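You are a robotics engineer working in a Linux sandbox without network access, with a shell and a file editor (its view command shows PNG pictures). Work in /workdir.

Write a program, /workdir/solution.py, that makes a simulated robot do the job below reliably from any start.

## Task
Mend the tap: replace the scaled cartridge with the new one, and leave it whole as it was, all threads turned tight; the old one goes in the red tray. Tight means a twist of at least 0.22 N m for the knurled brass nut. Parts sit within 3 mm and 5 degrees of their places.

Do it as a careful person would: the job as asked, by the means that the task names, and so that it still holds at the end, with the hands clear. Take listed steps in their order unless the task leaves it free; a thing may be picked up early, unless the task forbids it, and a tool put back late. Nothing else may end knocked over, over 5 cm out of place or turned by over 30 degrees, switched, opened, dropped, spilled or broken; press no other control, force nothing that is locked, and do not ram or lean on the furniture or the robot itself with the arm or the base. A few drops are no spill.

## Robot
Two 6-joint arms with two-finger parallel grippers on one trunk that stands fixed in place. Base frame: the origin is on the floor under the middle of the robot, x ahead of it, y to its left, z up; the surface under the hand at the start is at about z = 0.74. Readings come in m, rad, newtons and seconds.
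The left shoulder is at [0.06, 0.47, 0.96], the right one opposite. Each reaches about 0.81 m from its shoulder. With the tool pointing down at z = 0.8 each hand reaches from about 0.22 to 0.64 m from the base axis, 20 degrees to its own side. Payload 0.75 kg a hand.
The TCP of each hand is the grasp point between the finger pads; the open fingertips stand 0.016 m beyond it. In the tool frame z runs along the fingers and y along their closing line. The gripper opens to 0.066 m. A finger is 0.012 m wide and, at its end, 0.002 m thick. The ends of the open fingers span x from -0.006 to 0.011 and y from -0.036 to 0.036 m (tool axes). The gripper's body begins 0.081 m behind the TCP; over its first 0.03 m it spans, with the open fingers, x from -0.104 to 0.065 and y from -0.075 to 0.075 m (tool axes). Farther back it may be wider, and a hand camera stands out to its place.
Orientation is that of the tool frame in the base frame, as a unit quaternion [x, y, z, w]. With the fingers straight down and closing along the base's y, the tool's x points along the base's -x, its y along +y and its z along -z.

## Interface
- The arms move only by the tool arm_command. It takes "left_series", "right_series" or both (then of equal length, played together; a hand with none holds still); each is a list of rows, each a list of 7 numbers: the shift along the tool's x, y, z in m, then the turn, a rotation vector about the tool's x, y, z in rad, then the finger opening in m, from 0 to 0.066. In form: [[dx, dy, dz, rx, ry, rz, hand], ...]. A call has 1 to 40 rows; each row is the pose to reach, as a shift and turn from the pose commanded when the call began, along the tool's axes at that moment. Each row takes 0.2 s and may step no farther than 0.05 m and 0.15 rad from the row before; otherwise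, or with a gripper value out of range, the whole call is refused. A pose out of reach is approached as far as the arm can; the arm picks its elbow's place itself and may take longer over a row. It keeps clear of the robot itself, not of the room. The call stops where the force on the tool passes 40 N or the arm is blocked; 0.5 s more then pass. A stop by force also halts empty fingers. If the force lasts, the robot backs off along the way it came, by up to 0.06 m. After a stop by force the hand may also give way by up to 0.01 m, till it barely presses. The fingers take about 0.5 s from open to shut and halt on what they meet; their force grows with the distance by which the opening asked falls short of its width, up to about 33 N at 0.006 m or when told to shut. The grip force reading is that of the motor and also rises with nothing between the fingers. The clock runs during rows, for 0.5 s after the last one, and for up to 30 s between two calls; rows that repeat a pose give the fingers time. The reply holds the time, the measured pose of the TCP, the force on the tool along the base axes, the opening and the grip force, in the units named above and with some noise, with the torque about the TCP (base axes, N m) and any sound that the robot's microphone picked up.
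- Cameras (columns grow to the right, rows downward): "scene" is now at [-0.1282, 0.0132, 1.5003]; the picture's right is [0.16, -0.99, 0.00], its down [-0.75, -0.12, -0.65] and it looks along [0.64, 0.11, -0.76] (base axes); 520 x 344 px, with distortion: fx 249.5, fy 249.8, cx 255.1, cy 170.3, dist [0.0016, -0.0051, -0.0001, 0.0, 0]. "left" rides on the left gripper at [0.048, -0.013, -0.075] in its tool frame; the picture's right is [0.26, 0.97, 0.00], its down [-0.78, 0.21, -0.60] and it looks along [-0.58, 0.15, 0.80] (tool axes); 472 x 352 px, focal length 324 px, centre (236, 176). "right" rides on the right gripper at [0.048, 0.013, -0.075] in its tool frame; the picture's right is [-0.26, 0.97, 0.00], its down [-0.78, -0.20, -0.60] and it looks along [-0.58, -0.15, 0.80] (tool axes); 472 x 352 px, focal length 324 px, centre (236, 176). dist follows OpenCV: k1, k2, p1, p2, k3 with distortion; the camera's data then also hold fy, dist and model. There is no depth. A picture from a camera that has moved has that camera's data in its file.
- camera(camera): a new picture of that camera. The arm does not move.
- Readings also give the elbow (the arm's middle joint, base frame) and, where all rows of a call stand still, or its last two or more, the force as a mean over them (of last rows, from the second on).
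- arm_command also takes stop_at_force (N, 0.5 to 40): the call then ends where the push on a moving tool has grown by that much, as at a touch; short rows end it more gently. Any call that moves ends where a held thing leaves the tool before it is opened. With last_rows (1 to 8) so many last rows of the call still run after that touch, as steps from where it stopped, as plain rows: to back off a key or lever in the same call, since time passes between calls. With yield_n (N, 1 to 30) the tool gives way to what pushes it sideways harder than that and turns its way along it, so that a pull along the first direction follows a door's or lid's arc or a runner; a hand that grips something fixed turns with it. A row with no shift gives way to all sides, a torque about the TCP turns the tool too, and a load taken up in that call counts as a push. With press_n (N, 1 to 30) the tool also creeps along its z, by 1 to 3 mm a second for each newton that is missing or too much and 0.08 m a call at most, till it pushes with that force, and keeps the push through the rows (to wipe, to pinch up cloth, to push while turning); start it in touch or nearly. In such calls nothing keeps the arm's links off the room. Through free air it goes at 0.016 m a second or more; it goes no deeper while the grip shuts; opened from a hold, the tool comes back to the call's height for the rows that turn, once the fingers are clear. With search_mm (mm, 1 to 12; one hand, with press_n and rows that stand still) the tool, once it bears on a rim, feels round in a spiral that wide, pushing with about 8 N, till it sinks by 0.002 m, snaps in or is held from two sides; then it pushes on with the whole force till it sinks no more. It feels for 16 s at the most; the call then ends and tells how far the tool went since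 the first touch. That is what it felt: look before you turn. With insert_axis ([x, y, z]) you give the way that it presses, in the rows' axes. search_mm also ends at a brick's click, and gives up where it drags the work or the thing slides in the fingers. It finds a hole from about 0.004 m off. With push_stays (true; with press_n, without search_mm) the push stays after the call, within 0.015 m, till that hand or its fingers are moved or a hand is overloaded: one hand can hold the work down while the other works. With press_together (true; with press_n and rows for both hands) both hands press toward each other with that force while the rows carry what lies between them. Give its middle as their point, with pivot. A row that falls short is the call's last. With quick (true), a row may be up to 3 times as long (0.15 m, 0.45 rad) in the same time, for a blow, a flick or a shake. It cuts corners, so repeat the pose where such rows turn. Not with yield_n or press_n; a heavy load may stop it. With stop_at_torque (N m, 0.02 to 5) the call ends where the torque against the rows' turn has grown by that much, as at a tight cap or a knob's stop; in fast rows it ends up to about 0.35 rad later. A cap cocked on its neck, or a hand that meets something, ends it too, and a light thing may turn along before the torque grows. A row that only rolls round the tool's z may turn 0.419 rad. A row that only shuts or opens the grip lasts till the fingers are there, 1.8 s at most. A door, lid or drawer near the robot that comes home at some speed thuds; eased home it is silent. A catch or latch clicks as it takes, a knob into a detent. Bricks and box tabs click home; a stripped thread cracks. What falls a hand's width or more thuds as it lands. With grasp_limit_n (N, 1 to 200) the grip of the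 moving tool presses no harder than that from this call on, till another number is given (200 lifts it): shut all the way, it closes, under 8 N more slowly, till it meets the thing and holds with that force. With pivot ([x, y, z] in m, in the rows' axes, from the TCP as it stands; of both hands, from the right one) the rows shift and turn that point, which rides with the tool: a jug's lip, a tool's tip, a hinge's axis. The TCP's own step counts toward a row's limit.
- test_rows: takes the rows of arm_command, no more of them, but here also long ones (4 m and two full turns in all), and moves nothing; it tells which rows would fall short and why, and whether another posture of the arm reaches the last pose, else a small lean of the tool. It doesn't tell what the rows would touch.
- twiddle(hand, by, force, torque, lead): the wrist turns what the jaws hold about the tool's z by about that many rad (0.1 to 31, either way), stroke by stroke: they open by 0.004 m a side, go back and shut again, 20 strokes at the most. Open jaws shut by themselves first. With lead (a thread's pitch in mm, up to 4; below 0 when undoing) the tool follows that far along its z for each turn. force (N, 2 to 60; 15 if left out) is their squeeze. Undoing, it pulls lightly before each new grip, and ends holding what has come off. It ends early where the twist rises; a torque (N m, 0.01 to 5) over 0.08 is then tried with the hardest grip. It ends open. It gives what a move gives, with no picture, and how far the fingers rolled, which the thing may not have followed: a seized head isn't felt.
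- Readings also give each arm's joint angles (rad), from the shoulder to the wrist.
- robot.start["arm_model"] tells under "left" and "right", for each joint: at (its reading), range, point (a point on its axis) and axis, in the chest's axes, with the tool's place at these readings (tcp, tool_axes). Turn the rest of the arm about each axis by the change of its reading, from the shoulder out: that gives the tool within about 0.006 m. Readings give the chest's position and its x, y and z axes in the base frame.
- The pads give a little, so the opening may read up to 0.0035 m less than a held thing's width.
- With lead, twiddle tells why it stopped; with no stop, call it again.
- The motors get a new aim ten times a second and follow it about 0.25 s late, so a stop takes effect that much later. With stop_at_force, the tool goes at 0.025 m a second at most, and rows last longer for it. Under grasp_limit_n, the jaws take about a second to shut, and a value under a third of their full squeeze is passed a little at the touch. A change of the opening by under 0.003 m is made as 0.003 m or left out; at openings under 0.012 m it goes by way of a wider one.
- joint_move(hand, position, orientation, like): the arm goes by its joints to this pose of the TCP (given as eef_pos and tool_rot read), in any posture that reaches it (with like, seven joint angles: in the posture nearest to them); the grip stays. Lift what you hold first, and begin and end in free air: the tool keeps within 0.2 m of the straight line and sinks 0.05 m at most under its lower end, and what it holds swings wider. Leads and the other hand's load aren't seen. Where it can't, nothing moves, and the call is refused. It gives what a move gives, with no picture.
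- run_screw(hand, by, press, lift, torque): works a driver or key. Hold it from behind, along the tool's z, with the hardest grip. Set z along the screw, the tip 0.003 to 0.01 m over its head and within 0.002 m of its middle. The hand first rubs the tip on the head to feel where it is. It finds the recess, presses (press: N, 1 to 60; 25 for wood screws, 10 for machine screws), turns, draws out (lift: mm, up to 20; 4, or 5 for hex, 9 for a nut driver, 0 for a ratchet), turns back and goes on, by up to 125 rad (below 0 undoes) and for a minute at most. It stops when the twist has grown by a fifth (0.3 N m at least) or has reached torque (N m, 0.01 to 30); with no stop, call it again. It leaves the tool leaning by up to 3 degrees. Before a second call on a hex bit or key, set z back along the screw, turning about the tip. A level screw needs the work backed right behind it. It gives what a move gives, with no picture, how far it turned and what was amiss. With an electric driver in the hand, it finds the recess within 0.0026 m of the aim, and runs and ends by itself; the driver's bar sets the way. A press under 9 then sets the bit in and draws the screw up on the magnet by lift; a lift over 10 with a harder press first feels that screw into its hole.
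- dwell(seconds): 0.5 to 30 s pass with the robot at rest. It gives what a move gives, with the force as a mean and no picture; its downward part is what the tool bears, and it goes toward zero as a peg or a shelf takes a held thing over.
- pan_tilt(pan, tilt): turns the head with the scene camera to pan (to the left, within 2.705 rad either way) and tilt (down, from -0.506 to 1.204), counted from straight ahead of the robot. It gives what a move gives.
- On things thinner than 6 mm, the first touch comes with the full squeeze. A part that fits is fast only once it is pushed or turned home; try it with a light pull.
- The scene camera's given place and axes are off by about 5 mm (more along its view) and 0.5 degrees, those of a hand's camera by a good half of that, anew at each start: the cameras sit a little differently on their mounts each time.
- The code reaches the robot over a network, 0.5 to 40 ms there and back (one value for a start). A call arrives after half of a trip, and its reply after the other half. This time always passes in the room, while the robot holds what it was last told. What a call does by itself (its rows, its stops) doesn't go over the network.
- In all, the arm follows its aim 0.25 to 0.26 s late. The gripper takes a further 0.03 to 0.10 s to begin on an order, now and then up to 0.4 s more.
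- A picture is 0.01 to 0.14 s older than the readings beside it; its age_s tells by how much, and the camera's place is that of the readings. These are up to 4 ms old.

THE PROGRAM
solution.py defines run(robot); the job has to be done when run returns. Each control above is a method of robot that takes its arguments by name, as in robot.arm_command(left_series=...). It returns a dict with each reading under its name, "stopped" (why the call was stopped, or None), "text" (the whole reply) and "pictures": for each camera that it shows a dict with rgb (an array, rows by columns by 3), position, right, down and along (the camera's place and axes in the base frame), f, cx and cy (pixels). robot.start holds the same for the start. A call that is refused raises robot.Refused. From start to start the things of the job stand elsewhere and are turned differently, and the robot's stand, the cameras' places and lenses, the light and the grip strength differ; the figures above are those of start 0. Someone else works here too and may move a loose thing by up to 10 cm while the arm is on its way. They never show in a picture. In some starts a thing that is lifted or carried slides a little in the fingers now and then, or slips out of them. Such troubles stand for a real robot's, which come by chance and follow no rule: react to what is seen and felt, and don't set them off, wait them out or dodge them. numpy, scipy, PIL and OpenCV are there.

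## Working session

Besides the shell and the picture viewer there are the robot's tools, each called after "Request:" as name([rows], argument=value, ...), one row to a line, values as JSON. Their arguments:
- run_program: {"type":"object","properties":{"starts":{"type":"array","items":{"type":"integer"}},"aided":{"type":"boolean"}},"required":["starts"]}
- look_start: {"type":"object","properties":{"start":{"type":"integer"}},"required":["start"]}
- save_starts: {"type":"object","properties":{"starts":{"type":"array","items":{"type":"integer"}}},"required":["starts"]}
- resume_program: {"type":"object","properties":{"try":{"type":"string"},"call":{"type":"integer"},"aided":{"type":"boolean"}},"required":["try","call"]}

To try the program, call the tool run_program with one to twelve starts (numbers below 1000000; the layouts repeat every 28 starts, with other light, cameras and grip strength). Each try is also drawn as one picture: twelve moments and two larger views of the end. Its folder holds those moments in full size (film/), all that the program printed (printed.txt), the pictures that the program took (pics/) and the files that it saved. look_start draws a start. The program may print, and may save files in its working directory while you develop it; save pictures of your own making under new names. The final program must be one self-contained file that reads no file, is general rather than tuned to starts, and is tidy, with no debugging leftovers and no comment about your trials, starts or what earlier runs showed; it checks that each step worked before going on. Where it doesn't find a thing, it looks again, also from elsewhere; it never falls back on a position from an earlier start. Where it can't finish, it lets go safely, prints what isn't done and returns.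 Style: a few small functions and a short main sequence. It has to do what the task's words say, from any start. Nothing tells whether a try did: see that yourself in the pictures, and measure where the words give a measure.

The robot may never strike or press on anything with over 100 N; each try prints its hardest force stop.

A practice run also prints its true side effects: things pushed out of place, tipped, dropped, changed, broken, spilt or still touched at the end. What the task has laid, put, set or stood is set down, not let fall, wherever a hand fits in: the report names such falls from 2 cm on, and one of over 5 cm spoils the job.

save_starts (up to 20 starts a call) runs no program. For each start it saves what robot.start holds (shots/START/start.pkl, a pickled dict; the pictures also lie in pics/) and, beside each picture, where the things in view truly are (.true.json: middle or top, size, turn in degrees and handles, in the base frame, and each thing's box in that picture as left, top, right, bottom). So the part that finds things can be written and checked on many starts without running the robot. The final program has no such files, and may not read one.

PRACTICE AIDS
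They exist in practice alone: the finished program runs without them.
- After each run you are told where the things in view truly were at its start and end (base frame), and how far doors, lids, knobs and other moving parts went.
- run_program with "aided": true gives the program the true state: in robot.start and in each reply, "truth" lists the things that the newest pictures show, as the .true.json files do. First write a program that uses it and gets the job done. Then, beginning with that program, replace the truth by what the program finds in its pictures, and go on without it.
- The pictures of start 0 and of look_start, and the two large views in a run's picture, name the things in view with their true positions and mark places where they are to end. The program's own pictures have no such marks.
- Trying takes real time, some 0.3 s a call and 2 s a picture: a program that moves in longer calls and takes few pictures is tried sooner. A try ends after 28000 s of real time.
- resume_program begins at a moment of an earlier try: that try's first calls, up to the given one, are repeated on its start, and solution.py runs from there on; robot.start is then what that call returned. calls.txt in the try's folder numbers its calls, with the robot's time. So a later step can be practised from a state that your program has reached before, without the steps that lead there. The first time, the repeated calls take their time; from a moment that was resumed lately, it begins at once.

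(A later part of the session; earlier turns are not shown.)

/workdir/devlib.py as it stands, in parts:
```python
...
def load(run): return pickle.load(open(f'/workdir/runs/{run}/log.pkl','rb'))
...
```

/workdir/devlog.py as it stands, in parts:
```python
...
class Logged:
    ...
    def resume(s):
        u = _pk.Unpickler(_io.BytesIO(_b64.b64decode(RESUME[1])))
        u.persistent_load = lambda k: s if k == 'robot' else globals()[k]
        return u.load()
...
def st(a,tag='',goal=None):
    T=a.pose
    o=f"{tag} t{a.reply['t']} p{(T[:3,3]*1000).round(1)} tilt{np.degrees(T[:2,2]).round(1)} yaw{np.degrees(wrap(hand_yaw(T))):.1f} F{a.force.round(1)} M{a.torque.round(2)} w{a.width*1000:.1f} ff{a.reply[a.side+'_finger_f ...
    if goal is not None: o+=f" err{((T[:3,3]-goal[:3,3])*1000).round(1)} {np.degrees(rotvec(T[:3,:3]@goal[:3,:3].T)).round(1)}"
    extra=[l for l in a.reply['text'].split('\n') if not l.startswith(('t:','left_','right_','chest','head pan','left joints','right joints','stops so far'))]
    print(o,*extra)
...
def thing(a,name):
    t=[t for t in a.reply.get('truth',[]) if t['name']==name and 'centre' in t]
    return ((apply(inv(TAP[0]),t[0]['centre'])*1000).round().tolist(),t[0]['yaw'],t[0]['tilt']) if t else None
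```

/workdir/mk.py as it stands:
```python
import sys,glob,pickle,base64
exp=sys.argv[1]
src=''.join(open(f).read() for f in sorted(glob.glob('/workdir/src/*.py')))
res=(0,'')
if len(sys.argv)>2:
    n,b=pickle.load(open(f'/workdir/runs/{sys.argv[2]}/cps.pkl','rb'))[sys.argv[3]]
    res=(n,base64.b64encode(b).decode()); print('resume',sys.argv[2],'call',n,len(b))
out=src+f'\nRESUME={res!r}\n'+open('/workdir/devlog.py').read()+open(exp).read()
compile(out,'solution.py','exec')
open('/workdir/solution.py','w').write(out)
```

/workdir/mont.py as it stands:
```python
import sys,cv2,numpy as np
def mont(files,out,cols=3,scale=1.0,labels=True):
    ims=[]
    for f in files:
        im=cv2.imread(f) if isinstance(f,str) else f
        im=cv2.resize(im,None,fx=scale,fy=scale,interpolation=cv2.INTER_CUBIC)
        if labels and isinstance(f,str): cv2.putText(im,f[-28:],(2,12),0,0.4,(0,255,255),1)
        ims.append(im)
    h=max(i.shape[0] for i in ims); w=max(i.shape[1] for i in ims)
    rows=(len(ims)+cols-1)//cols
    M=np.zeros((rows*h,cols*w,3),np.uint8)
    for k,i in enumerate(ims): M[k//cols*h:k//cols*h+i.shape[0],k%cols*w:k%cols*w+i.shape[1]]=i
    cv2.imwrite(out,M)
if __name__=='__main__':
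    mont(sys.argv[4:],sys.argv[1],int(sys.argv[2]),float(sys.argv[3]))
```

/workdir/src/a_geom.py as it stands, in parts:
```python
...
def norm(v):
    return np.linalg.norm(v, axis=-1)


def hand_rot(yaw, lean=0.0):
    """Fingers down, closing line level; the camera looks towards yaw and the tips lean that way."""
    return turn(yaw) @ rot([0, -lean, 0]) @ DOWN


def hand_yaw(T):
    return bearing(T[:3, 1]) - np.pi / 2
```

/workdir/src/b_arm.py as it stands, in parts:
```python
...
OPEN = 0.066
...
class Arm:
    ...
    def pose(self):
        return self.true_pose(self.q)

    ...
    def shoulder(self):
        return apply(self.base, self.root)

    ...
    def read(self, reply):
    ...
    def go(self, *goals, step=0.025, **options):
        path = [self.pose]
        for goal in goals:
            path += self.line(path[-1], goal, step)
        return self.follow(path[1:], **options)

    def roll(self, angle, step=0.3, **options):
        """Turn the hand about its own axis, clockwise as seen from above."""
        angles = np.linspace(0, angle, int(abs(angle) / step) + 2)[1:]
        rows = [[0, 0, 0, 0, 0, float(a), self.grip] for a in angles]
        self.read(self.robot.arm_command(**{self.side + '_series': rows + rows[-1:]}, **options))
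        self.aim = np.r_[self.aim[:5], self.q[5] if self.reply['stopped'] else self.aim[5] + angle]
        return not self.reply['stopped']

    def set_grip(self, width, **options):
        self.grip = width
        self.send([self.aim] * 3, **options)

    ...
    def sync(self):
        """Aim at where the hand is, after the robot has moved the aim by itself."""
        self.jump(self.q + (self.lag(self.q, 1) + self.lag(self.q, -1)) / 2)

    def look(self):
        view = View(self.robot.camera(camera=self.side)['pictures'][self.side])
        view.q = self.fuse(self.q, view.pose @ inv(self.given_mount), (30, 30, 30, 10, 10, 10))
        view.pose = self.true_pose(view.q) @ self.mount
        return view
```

Request:
resume_program(try="020_start0", call=294, aided=true)

```text
start 0: the program ran to its end; ended at 537 s after 81 calls; force stops 0; side effects: none; picture: runs/021_start0/film.png
truly, at the start (base frame, m): new cartridge middle [0.29, -0.004, 0.774], turned 75.0 degrees; chrome shroud middle [0.412, 0.03, 0.831], turned -90.0 degrees; tap lever middle [0.378, 0.03, 0.866], turned -90.0 degrees; red tray top [0.349, 0.229, 0.744], turned -123.0 degrees; red tray middle [0.349, 0.229, 0.752], turned -123.0 degrees; leaflet middle [0.634, 0.014, 0.873], turned -97.0 degrees
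truly, at the end (base frame, m): chrome shroud middle [0.412, 0.03, 0.831], turned -90.0 degrees; tap lever middle [0.378, 0.03, 0.866], turned -90.0 degrees; scaled cartridge middle [0.348, 0.231, 0.778], turned -90.0 degrees; red tray top [0.35, 0.229, 0.744], turned -123.0 degrees; valve head middle [0.337, 0.51, 0.767], turned -90.0 degrees; valve head middle [0.417, 0.47, 0.767], turned -90.0 degrees; valve head middle [0.417, 0.55, 0.767], turned -90.0 degrees; red tray middle [0.35, 0.229, 0.752], turned -123.0 degrees; thermometer middle [0.507, 0.48, 0.76], turned -90.0 degrees; air vent middle [0.507, 0.55, 0.783], turned -90.0 degrees; drilled block middle [0.507, 0.515, 0.751], turned -90.0 degrees
 w46.8 ff32.9 err[ 1.6 -0.7  3.3] [-0.3 -0.1  0.1]
       ([-34.0, -1.0, 132.0], -90.0, 1)
push t515.2 p[  1.2  -0.6 134.2] tilt[ 0.3 -0.3] yaw0.1 F[ 10.6 -12.7  14.5] M[0.35 0.21 0.  ] w46.8 ff33.5 err[ 1.2 -0.6  1.2] [-0.3 -0.3  0.1]
       ([-34.0, 0.0, 126.0], -90.0, 1)
push t516.3 p[  1.3  -0.9 134.1] tilt[ 0.4 -0.4] yaw0.1 F[ 8.5 -9.7 13.9] M[ 0.38  0.21 -0.02] w46.8 ff33.1 err[ 1.3 -0.9  4.1] [-0.4 -0.4  0.1]
       ([-34.0, -1.0, 126.0], -90.0, 1)
push t517.4 p[  1.3  -1.  134.2] tilt[ 0.5 -0.4] yaw-0.0 F[ 0.3  0.9 13.2] M[0.1  0.08 0.02] w46.8 ff33.0 err[ 1.3 -1.   7.2] [-0.4 -0.5 -0. ]
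       ([-34.0, -1.0, 126.0], -90.0, 1)
push t518.5 p[  1.4  -1.1 134.1] tilt[ 0.5 -0.4] yaw-0.0 F[ 5.2 -4.5 17.1] M[0.39 0.34 0.04] w46.8 ff32.9 err[ 1.4 -1.1 10.1] [-0.4 -0.5 -0. ]
       ([-34.0, -1.0, 126.0], -90.0, 1)
push t519.6 p[  1.7  -1.2 133.9] tilt[ 0.6 -0.5] yaw-0.0 F[ 6.1 -6.4 20.3] M[0.41 0.3  0.01] w46.8 ff33.1 err[ 1.7 -1.2 12.9] [-0.5 -0.6 -0. ]
       ([-34.0, -1.0, 127.0], -90.0, 0)
push t520.8 p[  1.6  -0.7 132.1] tilt[ 0.6 -0.4] yaw-0.1 F[ 1.6  0.8 20.8] M[0.2  0.14 0.06] w46.8 ff32.9 err[ 1.6 -0.7 14.1] [-0.4 -0.6 -0.1] heard: snap
       ([-34.0, 0.0, 126.0], -90.0, 0)
push t521.9 p[  1.7  -0.7 131.7] tilt[ 0.7 -0.4] yaw-0.2 F[ 1.7 -2.  21.1] M[ 0.54  0.21 -0.01] w46.8 ff33.1 err[ 1.7 -0.7 16.7] [-0.4 -0.7 -0.2]
       ([-34.0, 0.0, 126.0], -90.0, 0)
push t523.0 p[  1.7  -0.8 131.7] tilt[ 0.7 -0.4] yaw-0.2 F[-1.   3.5 22.1] M[ 0.55  0.31 -0.06] w46.8 ff33.0 err[ 1.7 -0.8 19.7] [-0.4 -0.7 -0.2]
       ([-34.0, 0.0, 126.0], -90.0, 0)
push t524.1 p[  2.7  -0.7 127.6] tilt[ 0.9 -0.7] yaw-0.1 F[ 3.5 -1.5 24.1] M[0.57 0.35 0.  ] w46.5 ff31.5 err[ 2.7 -0.7 18.6] [-0.7 -0.9 -0.1]
       ([-34.0, 0.0, 126.0], -90.0, 0)
push t525.2 p[  2.9  -0.7 126.5] tilt[ 0.9 -0.8] yaw-0.1 F[ 3.1 -2.  25.6] M[ 0.65  0.35 -0.01] w46.5 ff31.9 err[ 2.9 -0.7 20.5] [-0.8 -0.9 -0. ]
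       ([-34.0, 0.0, 126.0], -90.0, 0)
push t526.3 p[  2.9  -0.6 126. ] tilt[ 1.  -0.9] yaw-0.0 F[ 1.2  0.6 26.2] M[ 0.59  0.34 -0.06] w46.5 ff32.0 err[ 2.9 -0.6 23. ] [-0.9 -1.  -0. ]
       ([-34.0, 0.0, 126.0], -90.0, 0)
up t530.5 p[ -1.2  -0.4 177.5] tilt[-0.2  0.2] yaw-0.0 F[-12.5  15.7  -4.1] M[-0.27 -0.12 -0.03] w65.5 ff0.0
    [('new cartridge', [-1.0, 0.0, 94.0], -90.0, 0), ('knurled brass nut', [0.0, 0.0, 88.0], 11.0, 0), ('chrome shroud', [0.0, 0.0, 91.0], -90.0, 0), ('tap lever', [-34.0, 0.0, 126.0], -90.0, 0), ('scaled cartridge', [-64.0, 201.0, 38.0], -90.0, 0)]
CP lever_on 371
```

```bash
cd /workdir && cut -c1-220 runs/021_start0/printed.txt; python3 mont.py v/a.png 5 0.7 $(ls runs/021_start0/pics/*.png | grep -v 000_)
```

```text
down t453.2 p[-139.8   81.8   31.9] tilt[-0.  -0.1] yaw-0.1 F[ 1.8 -2.8  4.4] M[ 0.25  0.15 -0.04] w65.5 ff0.1 err[ 2.2 -1.2  1.9] [-0.1  0.  -0.1]
shut t454.6 p[-139.7   81.8   31.7] tilt[ 0.1 -0.1] yaw-0.1 F[-1.3  1.5 10.5] M[-0.39 -0.12 -0.06] w51.0 ff32.7
over t458.1 p[  0.1   1.4 174.4] tilt[0.  0.3] yaw0.1 F[-15.   16.9  -3.7] M[-0.21 -0.21  0.01] w51.0 ff33.2
([-3.0, 2.0, 163.0], -90.0, 0)
CP hroud_held 310
low t460.8 p[  1.9  -0.1 122.1] tilt[ 0.3 -0.1] yaw0.1 F[ 3.1 -2.7  5.2] M[ 0.19  0.17 -0.02] w51.0 ff32.7
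push t462.0 p[  1.8  -0.5 118.5] tilt[ 0.3 -0.2] yaw-0.1 F[ 4.  -2.5  5. ] M[0.22 0.13 0.03] w51.0 ff33.0 err[ 1.8 -0.5  2.5] [-0.2 -0.3 -0.1]
       ([-1.0, 0.0, 107.0], -90.0, 0)
push t463.1 p[  1.8  -0.3 115.3] tilt[ 0.2 -0.3] yaw-0.1 F[ 4.8 -2.6  4.5] M[ 0.23  0.1  -0.01] w51.0 ff32.8 err[ 1.8 -0.3  2.3] [-0.3 -0.2 -0. ]
       ([-1.0, 0.0, 104.0], -90.0, 1)
push t464.2 p[  1.7  -0.5 112.2] tilt[ 0.2 -0.2] yaw-0.1 F[-0.5  2.6  4. ] M[0.16 0.16 0.01] w51.0 ff32.9 err[ 1.7 -0.5  2.2] [-0.2 -0.2 -0.1]
       ([-1.0, 0.0, 101.0], -90.0, 0)
push t465.3 p[  1.9  -0.6 109.5] tilt[ 0.3 -0.4] yaw-0.0 F[ 3.4 -2.   4.3] M[ 0.22  0.13 -0.02] w51.0 ff33.5 err[ 1.9 -0.6  2.5] [-0.4 -0.3 -0. ]
       ([-1.0, 0.0, 98.0], -90.0, 1)
push t466.4 p[  1.8  -0.3 106.6] tilt[ 0.3 -0.2] yaw-0.0 F[-5.4  9.   2.3] M[ 0.16  0.15 -0.03] w51.0 ff33.0 err[ 1.8 -0.3  2.6] [-0.2 -0.3 -0. ]
       ([-1.0, 0.0, 95.0], -90.0, 0)
push t467.5 p[  2.1  -0.5 103.1] tilt[ 0.2 -0.2] yaw-0.0 F[ 5.1 -4.   4.5] M[ 0.29  0.11 -0.04] w51.0 ff32.9 err[ 2.1 -0.5  2.1] [-0.2 -0.2 -0. ]
       ([-1.0, 0.0, 92.0], -90.0, 0)
push t468.6 p[  2.3  -1.  103. ] tilt[ 0.3 -0.4] yaw0.0 F[ 2.7 -2.3  8. ] M[ 0.34  0.2  -0.04] w51.0 ff33.2 err[ 2.3 -1.   5. ] [-0.4 -0.3  0. ]
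       ([0.0, 0.0, 92.0], -90.0, 1)
push t469.8 p[  2.6  -1.4 102.8] tilt[ 0.4 -0.5] yaw0.0 F[ 7.8 -6.  14.4] M[0.37 0.31 0.01] w51.0 ff33.1 err[ 2.6 -1.4  7.8] [-0.5 -0.4  0. ]
       ([0.0, -1.0, 91.0], -90.0, 1)
push t470.9 p[  2.8  -0.9 101.6] tilt[ 0.4 -0.4] yaw0.0 F[ 5.4 -5.2 17.2] M[ 0.54  0.36 -0.02] w51.0 ff32.1 err[ 2.8 -0.9  9.6] [-0.4 -0.4  0. ] heard: snap
       ([0.0, 0.0, 91.0], -90.0, 0)
push t472.0 p[  2.8  -0.9 101.5] tilt[ 0.5 -0.4] yaw0.0 F[ 6.1 -4.9 20.6] M[ 0.57  0.41 -0.04] w51.0 ff33.1 err[ 2.8 -0.9 12.5] [-0.4 -0.5  0. ]
       ([0.0, 0.0, 91.0], -90.0, 0)
push t473.1 p[  2.8  -1.  101.4] tilt[ 0.6 -0.5] yaw0.0 F[ 3.8 -2.5 23.4] M[0.61 0.45 0.02] w51.0 ff32.8 err[ 2.8 -1.  15.4] [-0.5 -0.6  0. ]
       ([0.0, 0.0, 91.0], -90.0, 0)
push t474.2 p[  2.8  -1.  101.2] tilt[ 0.6 -0.6] yaw0.0 F[ 3.7 -0.2 25.2] M[ 0.59  0.48 -0.06] w51.0 ff33.2 err[ 2.8 -1.  18.2] [-0.6 -0.6  0. ]
       ([0.0, 0.0, 91.0], -90.0, 0)
push t475.3 p[  3.4  -0.7 100.4] tilt[ 0.8 -0.8] yaw-0.0 F[ 2.8  0.6 24.6] M[ 0.54  0.46 -0.05] w51.0 ff32.9 err[ 3.4 -0.7 20.4] [-0.8 -0.8 -0. ]
       ([0.0, 0.0, 91.0], -90.0, 0)
push t476.4 p[ 3.3 -1.1 99.6] tilt[ 0.8 -0.8] yaw-0.1 F[ 1.1  3.3 26.7] M[ 0.58  0.49 -0.05] w51.0 ff33.0 err[ 3.3 -1.1 22.6] [-0.8 -0.8 -0.1]
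       ([0.0, 0.0, 91.0], -90.0, 0)
push t477.7 p[ 3.4 -1.  97.6] tilt[ 1.  -1.2] yaw-0.1 F[-0.3  2.  26.9] M[ 0.65  0.45 -0.08] w51.0 ff32.6 err[ 3.4 -1.  23.6] [-1.2 -1.  -0. ]
       ([0.0, 0.0, 91.0], -90.0, 0)
push t479.1 p[ 3.5 -0.9 96.9] tilt[ 1.2 -1.2] yaw-0.1 F[-1.5  5.2 29.8] M[ 0.69  0.51 -0.08] w51.0 ff32.8 err[ 3.5 -0.9 25.9] [-1.2 -1.2 -0.1]
       ([0.0, 0.0, 91.0], -90.0, 0)
up t482.6 p[ -1.    0.1 179.9] tilt[-0.2  0.2] yaw-0.1 F[-0.2 -0.5 -5.4] M[-0.27 -0.15 -0.02] w66.1 ff0.0
    [('new cartridge', [-1.0, 0.0, 94.0], -90.0, 0), ('knurled brass nut', [0.0, 0.0, 88.0], 11.0, 0), ('chrome shroud', [0.0, 0.0, 91.0], -90.0, 0), ('tap lever', [61.0, 183.0, 12.0], -180.0, 0), ('scaled cartridge', [-
CP hroud_on 333
down t500.7 p[ 62.4 148.1  19.7] tilt[ 0.3 -0.4] yaw-90.0 F[ 2.4 -1.8  3.9] M[ 0.21  0.19 -0.02] w66.1 ff0.0 err[ 0.9 -0.9  0.7] [-0.4 -0.3  0. ]
shut t502.0 p[ 62.1 148.2  19.1] tilt[ 0.2 -0.2] yaw-89.9 F[-4.1  2.   5.5] M[-0.17  0.1   0.03] w46.8 ff32.7
over t507.0 p[ -0.5  -0.1 172.8] tilt[-0.5  0.3] yaw-0.1 F[-14.2  17.2  -4.4] M[-0.18 -0.15 -0.03] w46.8 ff33.1
([-36.0, 0.0, 165.0], -90.0, 0)
CP lever_held 348
low t508.5 p[  0.4  -0.8 152.4] tilt[-0.1  0.1] yaw-0.1 F[ 14.9 -19.2  -1.1] M[0.22 0.17 0.01] w46.8 ff33.0
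push t509.6 p[  0.4  -0.9 148.6] tilt[0.  0.1] yaw-0.2 F[ 15.1 -18.4   0. ] M[ 0.24  0.17 -0.01] w46.8 ff32.9 err[ 0.4 -0.9  0.6] [ 0.1 -0.  -0.2]
       ([-35.0, -1.0, 141.0], -90.0, 0)
push t510.7 p[  0.3  -0.7 145.6] tilt[0.  0.1] yaw0.1 F[ 14.5 -18.5   0.2] M[ 0.21  0.19 -0.02] w46.8 ff33.2 err[ 0.3 -0.7  0.6] [ 0.1 -0.   0.1]
       ([-35.0, -1.0, 138.0], -90.0, 0)
push t511.8 p[  0.4  -0.4 139.8] tilt[-0.  -0.1] yaw0.1 F[ 3.1 -4.5 -5.9] M[-0.23 -0.21  0.  ] w46.8 ff33.2 err[ 0.4 -0.4 -2.2] [-0.1  0.   0.1]
       ([-35.0, 0.0, 132.0], -90.0, 0)
push t513.0 p[  0.4  -0.4 139.8] tilt[-0.  -0.1] yaw0.1 F[ 14.1 -17.5  -0.4] M[0.25 0.22 0.03] w46.8 ff32.7 err[ 0.4 -0.4  0.8] [-0.1  0.   0.1]
       ([-35.0, 0.0, 132.0], -90.0, 0)
push t514.1 p[  1.6  -0.7 139.3] tilt[ 0.1 -0.3] yaw0.1 F[ 11.7 -16.3  -0.7] M[0.21 0.19 0.04] w46.8 ff32.9 err[ 1.6 -0.7  3.3] [-0.3 -0.1  0.1]
       ([-34.0, -1.0, 132.0], -90.0, 1)
push t515.2 p[  1.2  -0.6 134.2] tilt[ 0.3 -0.3] yaw0.1 F[ 10.6 -12.7  14.5] M[0.35 0.21 0.  ] w46.8 ff33.5 err[ 1.2 -0.6  1.2] [-0.3 -0.3  0.1]
       ([-34.0, 0.0, 126.0], -90.0, 1)
push t516.3 p[  1.3  -0.9 134.1] tilt[ 0.4 -0.4] yaw0.1 F[ 8.5 -9.7 13.9] M[ 0.38  0.21 -0.02] w46.8 ff33.1 err[ 1.3 -0.9  4.1] [-0.4 -0.4  0.1]
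       ([-34.0, -1.0, 126.0], -90.0, 1)
push t517.4 p[  1.3  -1.  134.2] tilt[ 0.5 -0.4] yaw-0.0 F[ 0.3  0.9 13.2] M[0.1  0.08 0.02] w46.8 ff33.0 err[ 1.3 -1.   7.2] [-0.4 -0.5 -0. ]
       ([-34.0, -1.0, 126.0], -90.0, 1)
push t518.5 p[  1.4  -1.1 134.1] tilt[ 0.5 -0.4] yaw-0.0 F[ 5.2 -4.5 17.1] M[0.39 0.34 0.04] w46.8 ff32.9 err[ 1.4 -1.1 10.1] [-0.4 -0.5 -0. ]
       ([-34.0, -1.0, 126.0], -90.0, 1)
push t519.6 p[  1.7  -1.2 133.9] tilt[ 0.6 -0.5] yaw-0.0 F[ 6.1 -6.4 20.3] M[0.41 0.3  0.01] w46.8 ff33.1 err[ 1.7 -1.2 12.9] [-0.5 -0.6 -0. ]
       ([-34.0, -1.0, 127.0], -90.0, 0)
push t520.8 p[  1.6  -0.7 132.1] tilt[ 0.6 -0.4] yaw-0.1 F[ 1.6  0.8 20.8] M[0.2  0.14 0.06] w46.8 ff32.9 err[ 1.6 -0.7 14.1] [-0.4 -0.6 -0.1] heard: snap
       ([-34.0, 0.0, 126.0], -90.0, 0)
push t521.9 p[  1.7  -0.7 131.7] tilt[ 0.7 -0.4] yaw-0.2 F[ 1.7 -2.  21.1] M[ 0.54  0.21 -0.01] w46.8 ff33.1 err[ 1.7 -0.7 16.7] [-0.4 -0.7 -0.2]
       ([-34.0, 0.0, 126.0], -90.0, 0)
push t523.0 p[  1.7  -0.8 131.7] tilt[ 0.7 -0.4] yaw-0.2 F[-1.   3.5 22.1] M[ 0.55  0.31 -0.06] w46.8 ff33.0 err[ 1.7 -0.8 19.7] [-0.4 -0.7 -0.2]
       ([-34.0, 0.0, 126.0], -90.0, 0)
push t524.1 p[  2.7  -0.7 127.6] tilt[ 0.9 -0.7] yaw-0.1 F[ 3.5 -1.5 24.1] M[0.57 0.35 0.  ] w46.5 ff31.5 err[ 2.7 -0.7 18.6] [-0.7 -0.9 -0.1]
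       ([-34.0, 0.0, 126.0], -90.0, 0)
push t525.2 p[  2.9  -0.7 126.5] tilt[ 0.9 -0.8] yaw-0.1 F[ 3.1 -2.  25.6] M[ 0.65  0.35 -0.01] w46.5 ff31.9 err[ 2.9 -0.7 20.5] [-0.8 -0.9 -0. ]
       ([-34.0, 0.0, 126.0], -90.0, 0)
push t526.3 p[  2.9  -0.6 126. ] tilt[ 1.  -0.9] yaw-0.0 F[ 1.2  0.6 26.2] M[ 0.59  0.34 -0.06] w46.5 ff32.0 err[ 2.9 -0.6 23. ] [-0.9 -1.  -0. ]
       ([-34.0, 0.0, 126.0], -90.0, 0)
up t530.5 p[ -1.2  -0.4 177.5] tilt[-0.2  0.2] yaw-0.0 F[-12.5  15.7  -4.1] M[-0.27 -0.12 -0.03] w65.5 ff0.0
    [('new cartridge', [-1.0, 0.0, 94.0], -90.0, 0), ('knurled brass nut', [0.0, 0.0, 88.0], 11.0, 0), ('chrome shroud', [0.0, 0.0, 91.0], -90.0, 0), ('tap lever', [-34.0, 0.0, 126.0], -90.0, 0), ('scaled cartridge', [-6
CP lever_on 371
```

View /workdir/v/a.png

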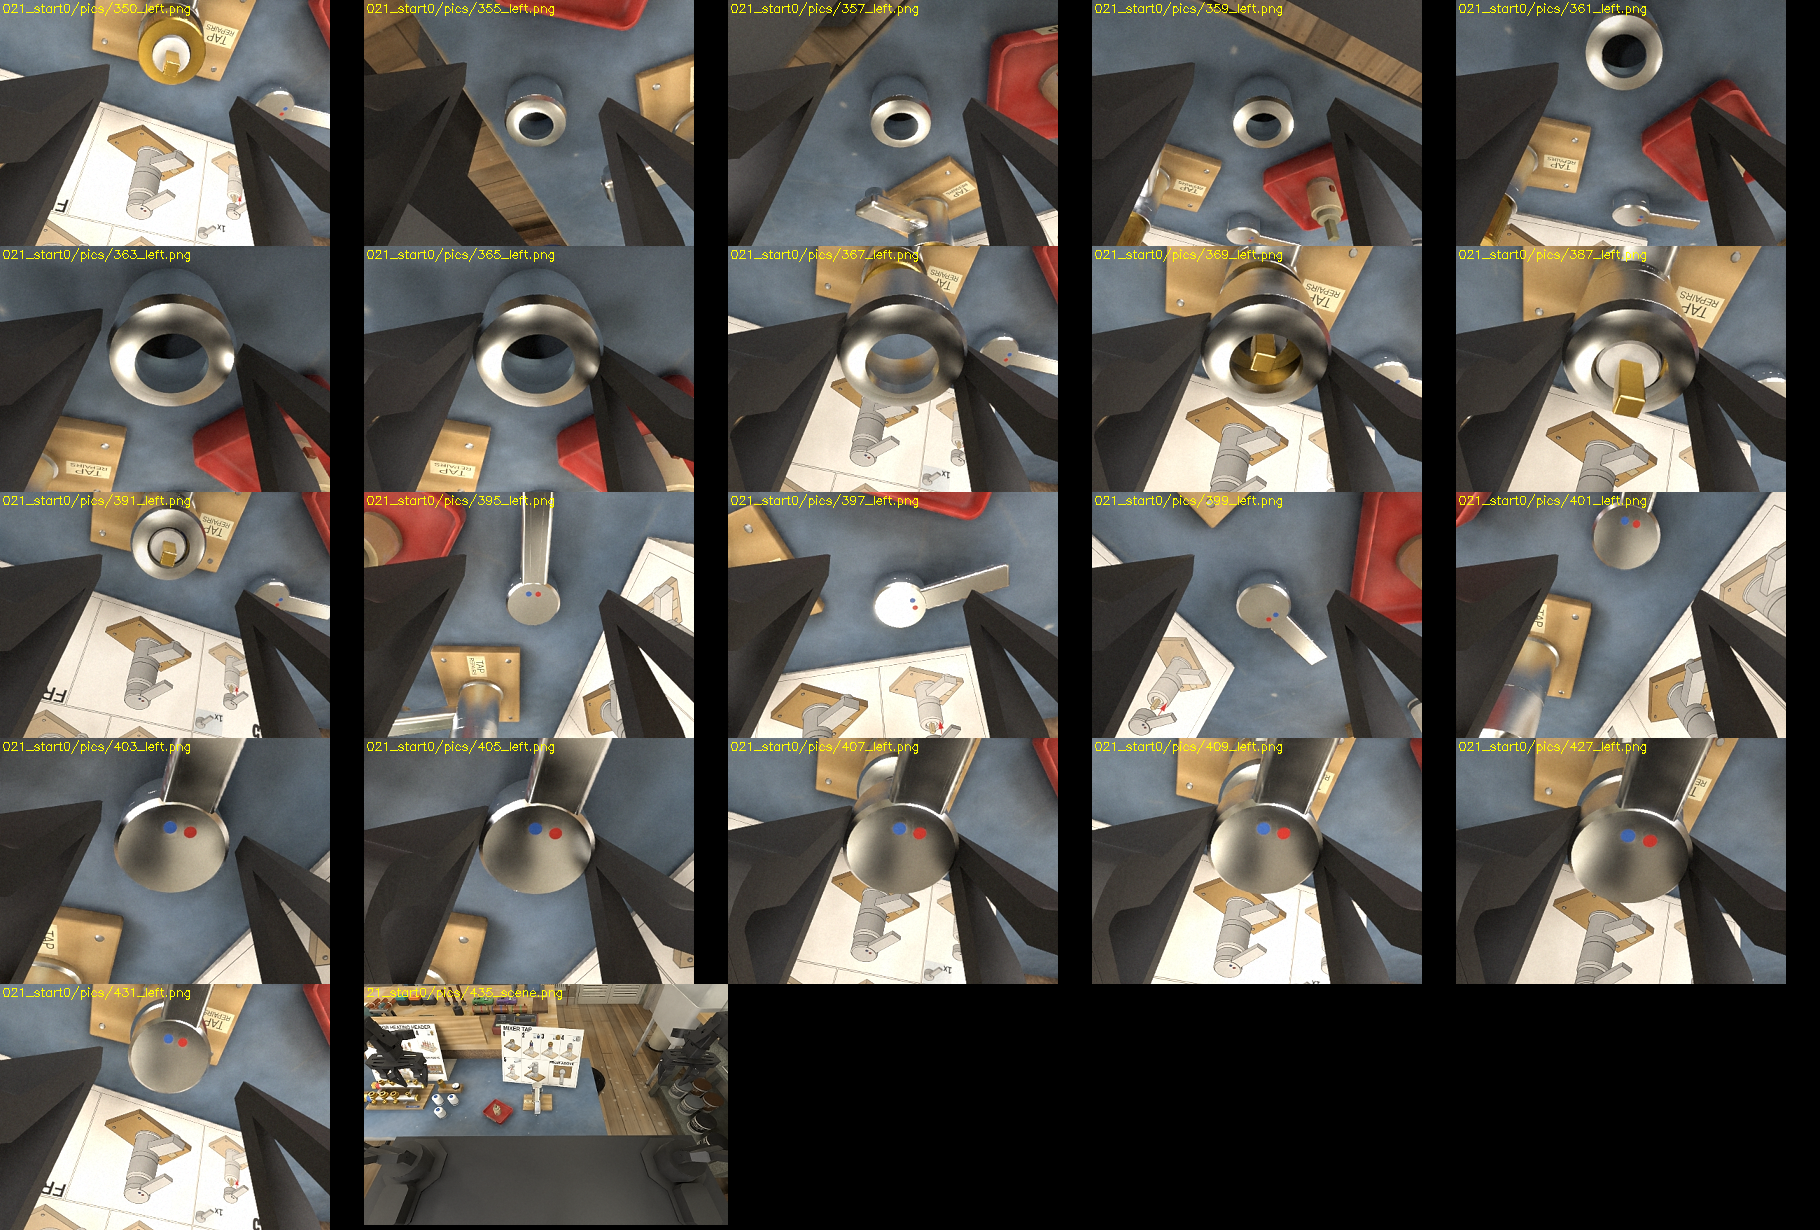

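```bash
cd /workdir && python3 - <<'EOF'
import pickle
for run in ('020_start0','021_start0'):
    L=pickle.load(open(f'runs/{run}/log.pkl','rb')); last=None
    for n,kw,r in L:
        if n=='note': continue
        t=[t for t in r.get('truth',[]) if 'nut' in t['name']]
        if t and (t[0]['yaw'],t[0]['centre'])!=last and (run=='021_start0' or r.get('t',0)>420):
            last=(t[0]['yaw'],t[0]['centre']); print(run,n,r.get('t'),t[0])
EOF
cat > exp2.py <<'EOF'
def main(robot):
    arms=robot.resume(); a=min(arms,key=lambda a:norm(a.shoulder[:2])); N='knurled brass nut'
    R0=hand_rot(0); a.look()
    for k in range(3):
        a.read(robot.dwell(seconds=30)); print(thing(a,N))
    a.sync(); a.grip=OPEN
    G=pose([0,0,0.097],R0); a.go(G,step=0.012); a.set_grip(0); st(a,'shut')
    for j in range(16):
        a.roll(-0.008,0.1); print(a.torque[2].round(2),np.degrees(hand_yaw(a.pose)).round(2),thing(a,N))
    a.roll(-0.3,0.1); print(a.torque[2].round(2),np.degrees(hand_yaw(a.pose)).round(2),thing(a,N))
    for j in range(50):
        a.roll(0.012,0.1); print(a.torque[2].round(2),np.degrees(hand_yaw(a.pose)).round(2),thing(a,N))
    for j in range(20):
        a.roll(-0.012,0.1); print(a.torque[2].round(2),np.degrees(hand_yaw(a.pose)).round(2),thing(a,N))
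EOF
python3 mk.py exp2.py 020_start0 nut_on
```

```text
020_start0 arm_command 422.6 {'name': 'knurled brass nut', 'centre': [0.412, 0.03, 0.829], 'size': [0.046, 0.046, 0.031], 'yaw': 82.0, 'tilt': 0, 'foot_top_z': [0.813, 0.844]}
020_start0 arm_command 425.5 {'name': 'knurled brass nut', 'centre': [0.412, 0.03, 0.828], 'size': [0.046, 0.046, 0.031], 'yaw': 23.0, 'tilt': 0, 'foot_top_z': [0.813, 0.844]}
020_start0 arm_command 427.3 {'name': 'knurled brass nut', 'centre': [0.412, 0.03, 0.828], 'size': [0.046, 0.046, 0.031], 'yaw': 9.0, 'tilt': 0, 'foot_top_z': [0.813, 0.844]}
021_start0 start 436.1 {'name': 'knurled brass nut', 'centre': [0.412, 0.03, 0.828], 'size': [0.046, 0.046, 0.031], 'yaw': 11.0, 'tilt': 0, 'foot_top_z': [0.813, 0.844]}
resume 020_start0 call 294 8655
```

Request:
resume_program(try="020_start0", call=294, aided=true)

```text
start 0: the program ran to its end; ended at 612 s after 94 calls; force stops 0; side effects: monobloc nut is still touched; picture: runs/022_start0/film.png
truly, at the start (base frame, m): new cartridge middle [0.29, -0.004, 0.774], turned 75.0 degrees; chrome shroud middle [0.412, 0.03, 0.831], turned -90.0 degrees; tap lever middle [0.378, 0.03, 0.866], turned -90.0 degrees; red tray top [0.349, 0.229, 0.744], turned -123.0 degrees; red tray middle [0.349, 0.229, 0.752], turned -123.0 degrees; leaflet middle [0.634, 0.014, 0.873], turned -97.0 degrees
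truly, at the end (base frame, m): new cartridge middle [0.411, 0.03, 0.834], turned -90.0 degrees; knurled brass nut middle [0.412, 0.03, 0.828], turned 10.0 degrees; chrome shroud middle [0.27, 0.113, 0.761], turned -90.0 degrees; tap lever middle [0.473, 0.213, 0.752], turned -180.0 degrees; scaled cartridge middle [0.348, 0.231, 0.778], turned -90.0 degrees; red tray top [0.35, 0.229, 0.744], turned -123.0 degrees; leaflet middle [0.634, 0.014, 0.873], turned -97.0 degrees; red tray middle [0.35, 0.229, 0.752], turned -123.0 degrees; valve head middle [0.417, 0.47, 0.767], turned -90.0 degrees
.0, 0.0, 88.0], 22.0, 0)
0.13 20.24 ([0.0, 0.0, 88.0], 21.0, 0)
0.1 19.55 ([0.0, 0.0, 88.0], 21.0, 0)
0.09 18.88 ([0.0, 0.0, 88.0], 20.0, 0)
0.12 18.26 ([0.0, 0.0, 88.0], 19.0, 0)
0.12 17.7 ([0.0, 0.0, 88.0], 19.0, 0)
0.16 16.89 ([0.0, 0.0, 88.0], 18.0, 0)
0.15 16.41 ([0.0, 0.0, 88.0], 18.0, 0)
0.22 15.84 ([0.0, 0.0, 88.0], 17.0, 0)
0.22 15.36 ([0.0, 0.0, 88.0], 17.0, 0)
0.27 14.91 ([0.0, 0.0, 88.0], 16.0, 0)
0.33 14.21 ([0.0, 0.0, 88.0], 15.0, 0)
0.35 13.64 ([0.0, 0.0, 88.0], 15.0, 0)
0.37 13.2 ([0.0, 0.0, 88.0], 14.0, 0)
0.43 12.56 ([0.0, 0.0, 88.0], 14.0, 0)
0.46 11.8 ([0.0, 0.0, 88.0], 13.0, 0)
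0.47 11.23 ([0.0, 0.0, 88.0], 13.0, 0)
0.51 10.63 ([0.0, 0.0, 88.0], 13.0, 0)
0.51 10.05 ([0.0, 0.0, 88.0], 12.0, 0)
0.53 9.57 ([0.0, 0.0, 88.0], 12.0, 0)
0.4 8.41 ([0.0, 0.0, 88.0], 12.0, 0)
0.57 8.13 ([0.0, 0.0, 88.0], 12.0, 0)
0.58 7.48 ([0.0, 0.0, 88.0], 11.0, 0)
0.6 7.08 ([0.0, 0.0, 88.0], 11.0, 0)
0.6 6.45 ([0.0, 0.0, 88.0], 11.0, 0)
0.6 5.88 ([0.0, 0.0, 88.0], 11.0, 0)
0.54 4.74 ([0.0, 0.0, 88.0], 10.0, 0)
0.53 4.2 ([0.0, 0.0, 88.0], 10.0, 0)
0.56 3.35 ([0.0, 0.0, 88.0], 10.0, 0)
0.54 2.83 ([0.0, 0.0, 88.0], 10.0, 0)
0.57 2.04 ([0.0, 0.0, 88.0], 10.0, 0)
0.3 0.31 ([0.0, 0.0, 88.0], 10.0, 0)
0.21 -0.86 ([0.0, 0.0, 88.0], 10.0, 0)
0.32 -1.18 ([0.0, 0.0, 88.0], 10.0, 0)
0.33 -1.66 ([0.0, 0.0, 88.0], 10.0, 0)
0.39 -2.35 ([0.0, 0.0, 88.0], 10.0, 0)
0.37 -2.93 ([0.0, 0.0, 88.0], 10.0, 0)
0.44 -3.27 ([0.0, 0.0, 88.0], 10.0, 0)
0.39 -4.18 ([0.0, 0.0, 88.0], 10.0, 0)
0.37 -5.0 ([0.0, 0.0, 88.0], 10.0, 0)
0.41 -5.43 ([0.0, 0.0, 88.0], 10.0, 0)
0.44 -6.05 ([0.0, 0.0, 88.0], 10.0, 0)
0.48 -6.72 ([0.0, 0.0, 88.0], 10.0, 0)
0.48 -7.52 ([0.0, 0.0, 88.0], 9.0, 0)
0.51 -7.63 ([0.0, 0.0, 88.0], 9.0, 0)
0.36 -7.63 ([0.0, 0.0, 88.0], 9.0, 0)
0.23 -7.63 ([0.0, 0.0, 88.0], 9.0, 0)
0.05 -7.65 ([0.0, 0.0, 88.0], 9.0, 0)
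-0.05 -7.65 ([0.0, 0.0, 88.0], 9.0, 0)
-0.18 -7.51 ([0.0, 0.0, 88.0], 9.0, 0)
-0.21 -7.06 ([0.0, 0.0, 88.0], 9.0, 0)
-0.27 -6.24 ([0.0, 0.0, 88.0], 9.0, 0)
-0.29 -5.87 ([0.0, 0.0, 88.0], 9.0, 0)
-0.16 -4.73 ([0.0, 0.0, 88.0], 10.0, 0)
-0.23 -4.42 ([0.0, 0.0, 88.0], 10.0, 0)
-0.19 -3.17 ([0.0, 0.0, 88.0], 10.0, 0)
-0.18 -2.81 ([0.0, 0.0, 88.0], 10.0, 0)
-0.25 -2.33 ([0.0, 0.0, 88.0], 10.0, 0)
-0.25 -1.67 ([0.0, 0.0, 88.0], 10.0, 0)
-0.29 -1.19 ([0.0, 0.0, 88.0], 10.0, 0)
-0.34 -0.64 ([0.0, 0.0, 88.0], 10.0, 0)
-0.4 -0.08 ([0.0, 0.0, 88.0], 10.0, 0)
-0.45 0.41 ([0.0, 0.0, 88.0], 10.0, 0)
-0.44 0.86 ([0.0, 0.0, 88.0], 10.0, 0)
-0.42 2.01 ([0.0, 0.0, 88.0], 10.0, 0)
```

```bash
cd /workdir && cut -c1-220 runs/022_start0/printed.txt | sed 's/(\[0.0, 0.0, 88.0\],//' | paste - - - 
```

```text
 11.0, 0)	 11.0, 0)	 11.0, 0)
shut t531.8 p[-0.7 -0.9 96.5] tilt[-0.1  0. ] yaw0.1 F[-1.4  0.3  9.7] M[ 0.08  0.06 -0.03] w46.2 ff33.2	-0.11 0.06  11.0, 0)	-0.23 0.15  11.0, 0)
-0.35 0.26  11.0, 0)	-0.34 0.26  11.0, 0)	-0.41 0.66  12.0, 0)
-0.41 1.08  12.0, 0)	-0.42 1.44  12.0, 0)	-0.33 2.33  12.0, 0)
-0.22 3.49  12.0, 0)	-0.19 3.48  12.0, 0)	-0.19 4.09  12.0, 0)
-0.23 4.64  12.0, 0)	-0.25 5.11  12.0, 0)	-0.26 5.57  12.0, 0)
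-0.26 5.94  12.0, 0)	-0.29 6.49  12.0, 0)	-0.11 24.35  26.0, 0)
0.05 24.04  25.0, 0)	0.06 23.31  25.0, 0)	0.09 23.05  24.0, 0)
0.07 22.27  24.0, 0)	0.1 21.56  23.0, 0)	0.08 20.86  22.0, 0)
0.13 20.24  21.0, 0)	0.1 19.55  21.0, 0)	0.09 18.88  20.0, 0)
0.12 18.26  19.0, 0)	0.12 17.7  19.0, 0)	0.16 16.89  18.0, 0)
0.15 16.41  18.0, 0)	0.22 15.84  17.0, 0)	0.22 15.36  17.0, 0)
0.27 14.91  16.0, 0)	0.33 14.21  15.0, 0)	0.35 13.64  15.0, 0)
0.37 13.2  14.0, 0)	0.43 12.56  14.0, 0)	0.46 11.8  13.0, 0)
0.47 11.23  13.0, 0)	0.51 10.63  13.0, 0)	0.51 10.05  12.0, 0)
0.53 9.57  12.0, 0)	0.4 8.41  12.0, 0)	0.57 8.13  12.0, 0)
0.58 7.48  11.0, 0)	0.6 7.08  11.0, 0)	0.6 6.45  11.0, 0)
0.6 5.88  11.0, 0)	0.54 4.74  10.0, 0)	0.53 4.2  10.0, 0)
0.56 3.35  10.0, 0)	0.54 2.83  10.0, 0)	0.57 2.04  10.0, 0)
0.3 0.31  10.0, 0)	0.21 -0.86  10.0, 0)	0.32 -1.18  10.0, 0)
0.33 -1.66  10.0, 0)	0.39 -2.35  10.0, 0)	0.37 -2.93  10.0, 0)
0.44 -3.27  10.0, 0)	0.39 -4.18  10.0, 0)	0.37 -5.0  10.0, 0)
0.41 -5.43  10.0, 0)	0.44 -6.05  10.0, 0)	0.48 -6.72  10.0, 0)
0.48 -7.52  9.0, 0)	0.51 -7.63  9.0, 0)	0.36 -7.63  9.0, 0)
0.23 -7.63  9.0, 0)	0.05 -7.65  9.0, 0)	-0.05 -7.65  9.0, 0)
-0.18 -7.51  9.0, 0)	-0.21 -7.06  9.0, 0)	-0.27 -6.24  9.0, 0)
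-0.29 -5.87  9.0, 0)	-0.16 -4.73  10.0, 0)	-0.23 -4.42  10.0, 0)
-0.19 -3.17  10.0, 0)	-0.18 -2.81  10.0, 0)	-0.25 -2.33  10.0, 0)
-0.25 -1.67  10.0, 0)	-0.29 -1.19  10.0, 0)	-0.34 -0.64  10.0, 0)
-0.4 -0.08  10.0, 0)	-0.45 0.41  10.0, 0)	-0.44 0.86  10.0, 0)
-0.42 2.01  10.0, 0)		
```

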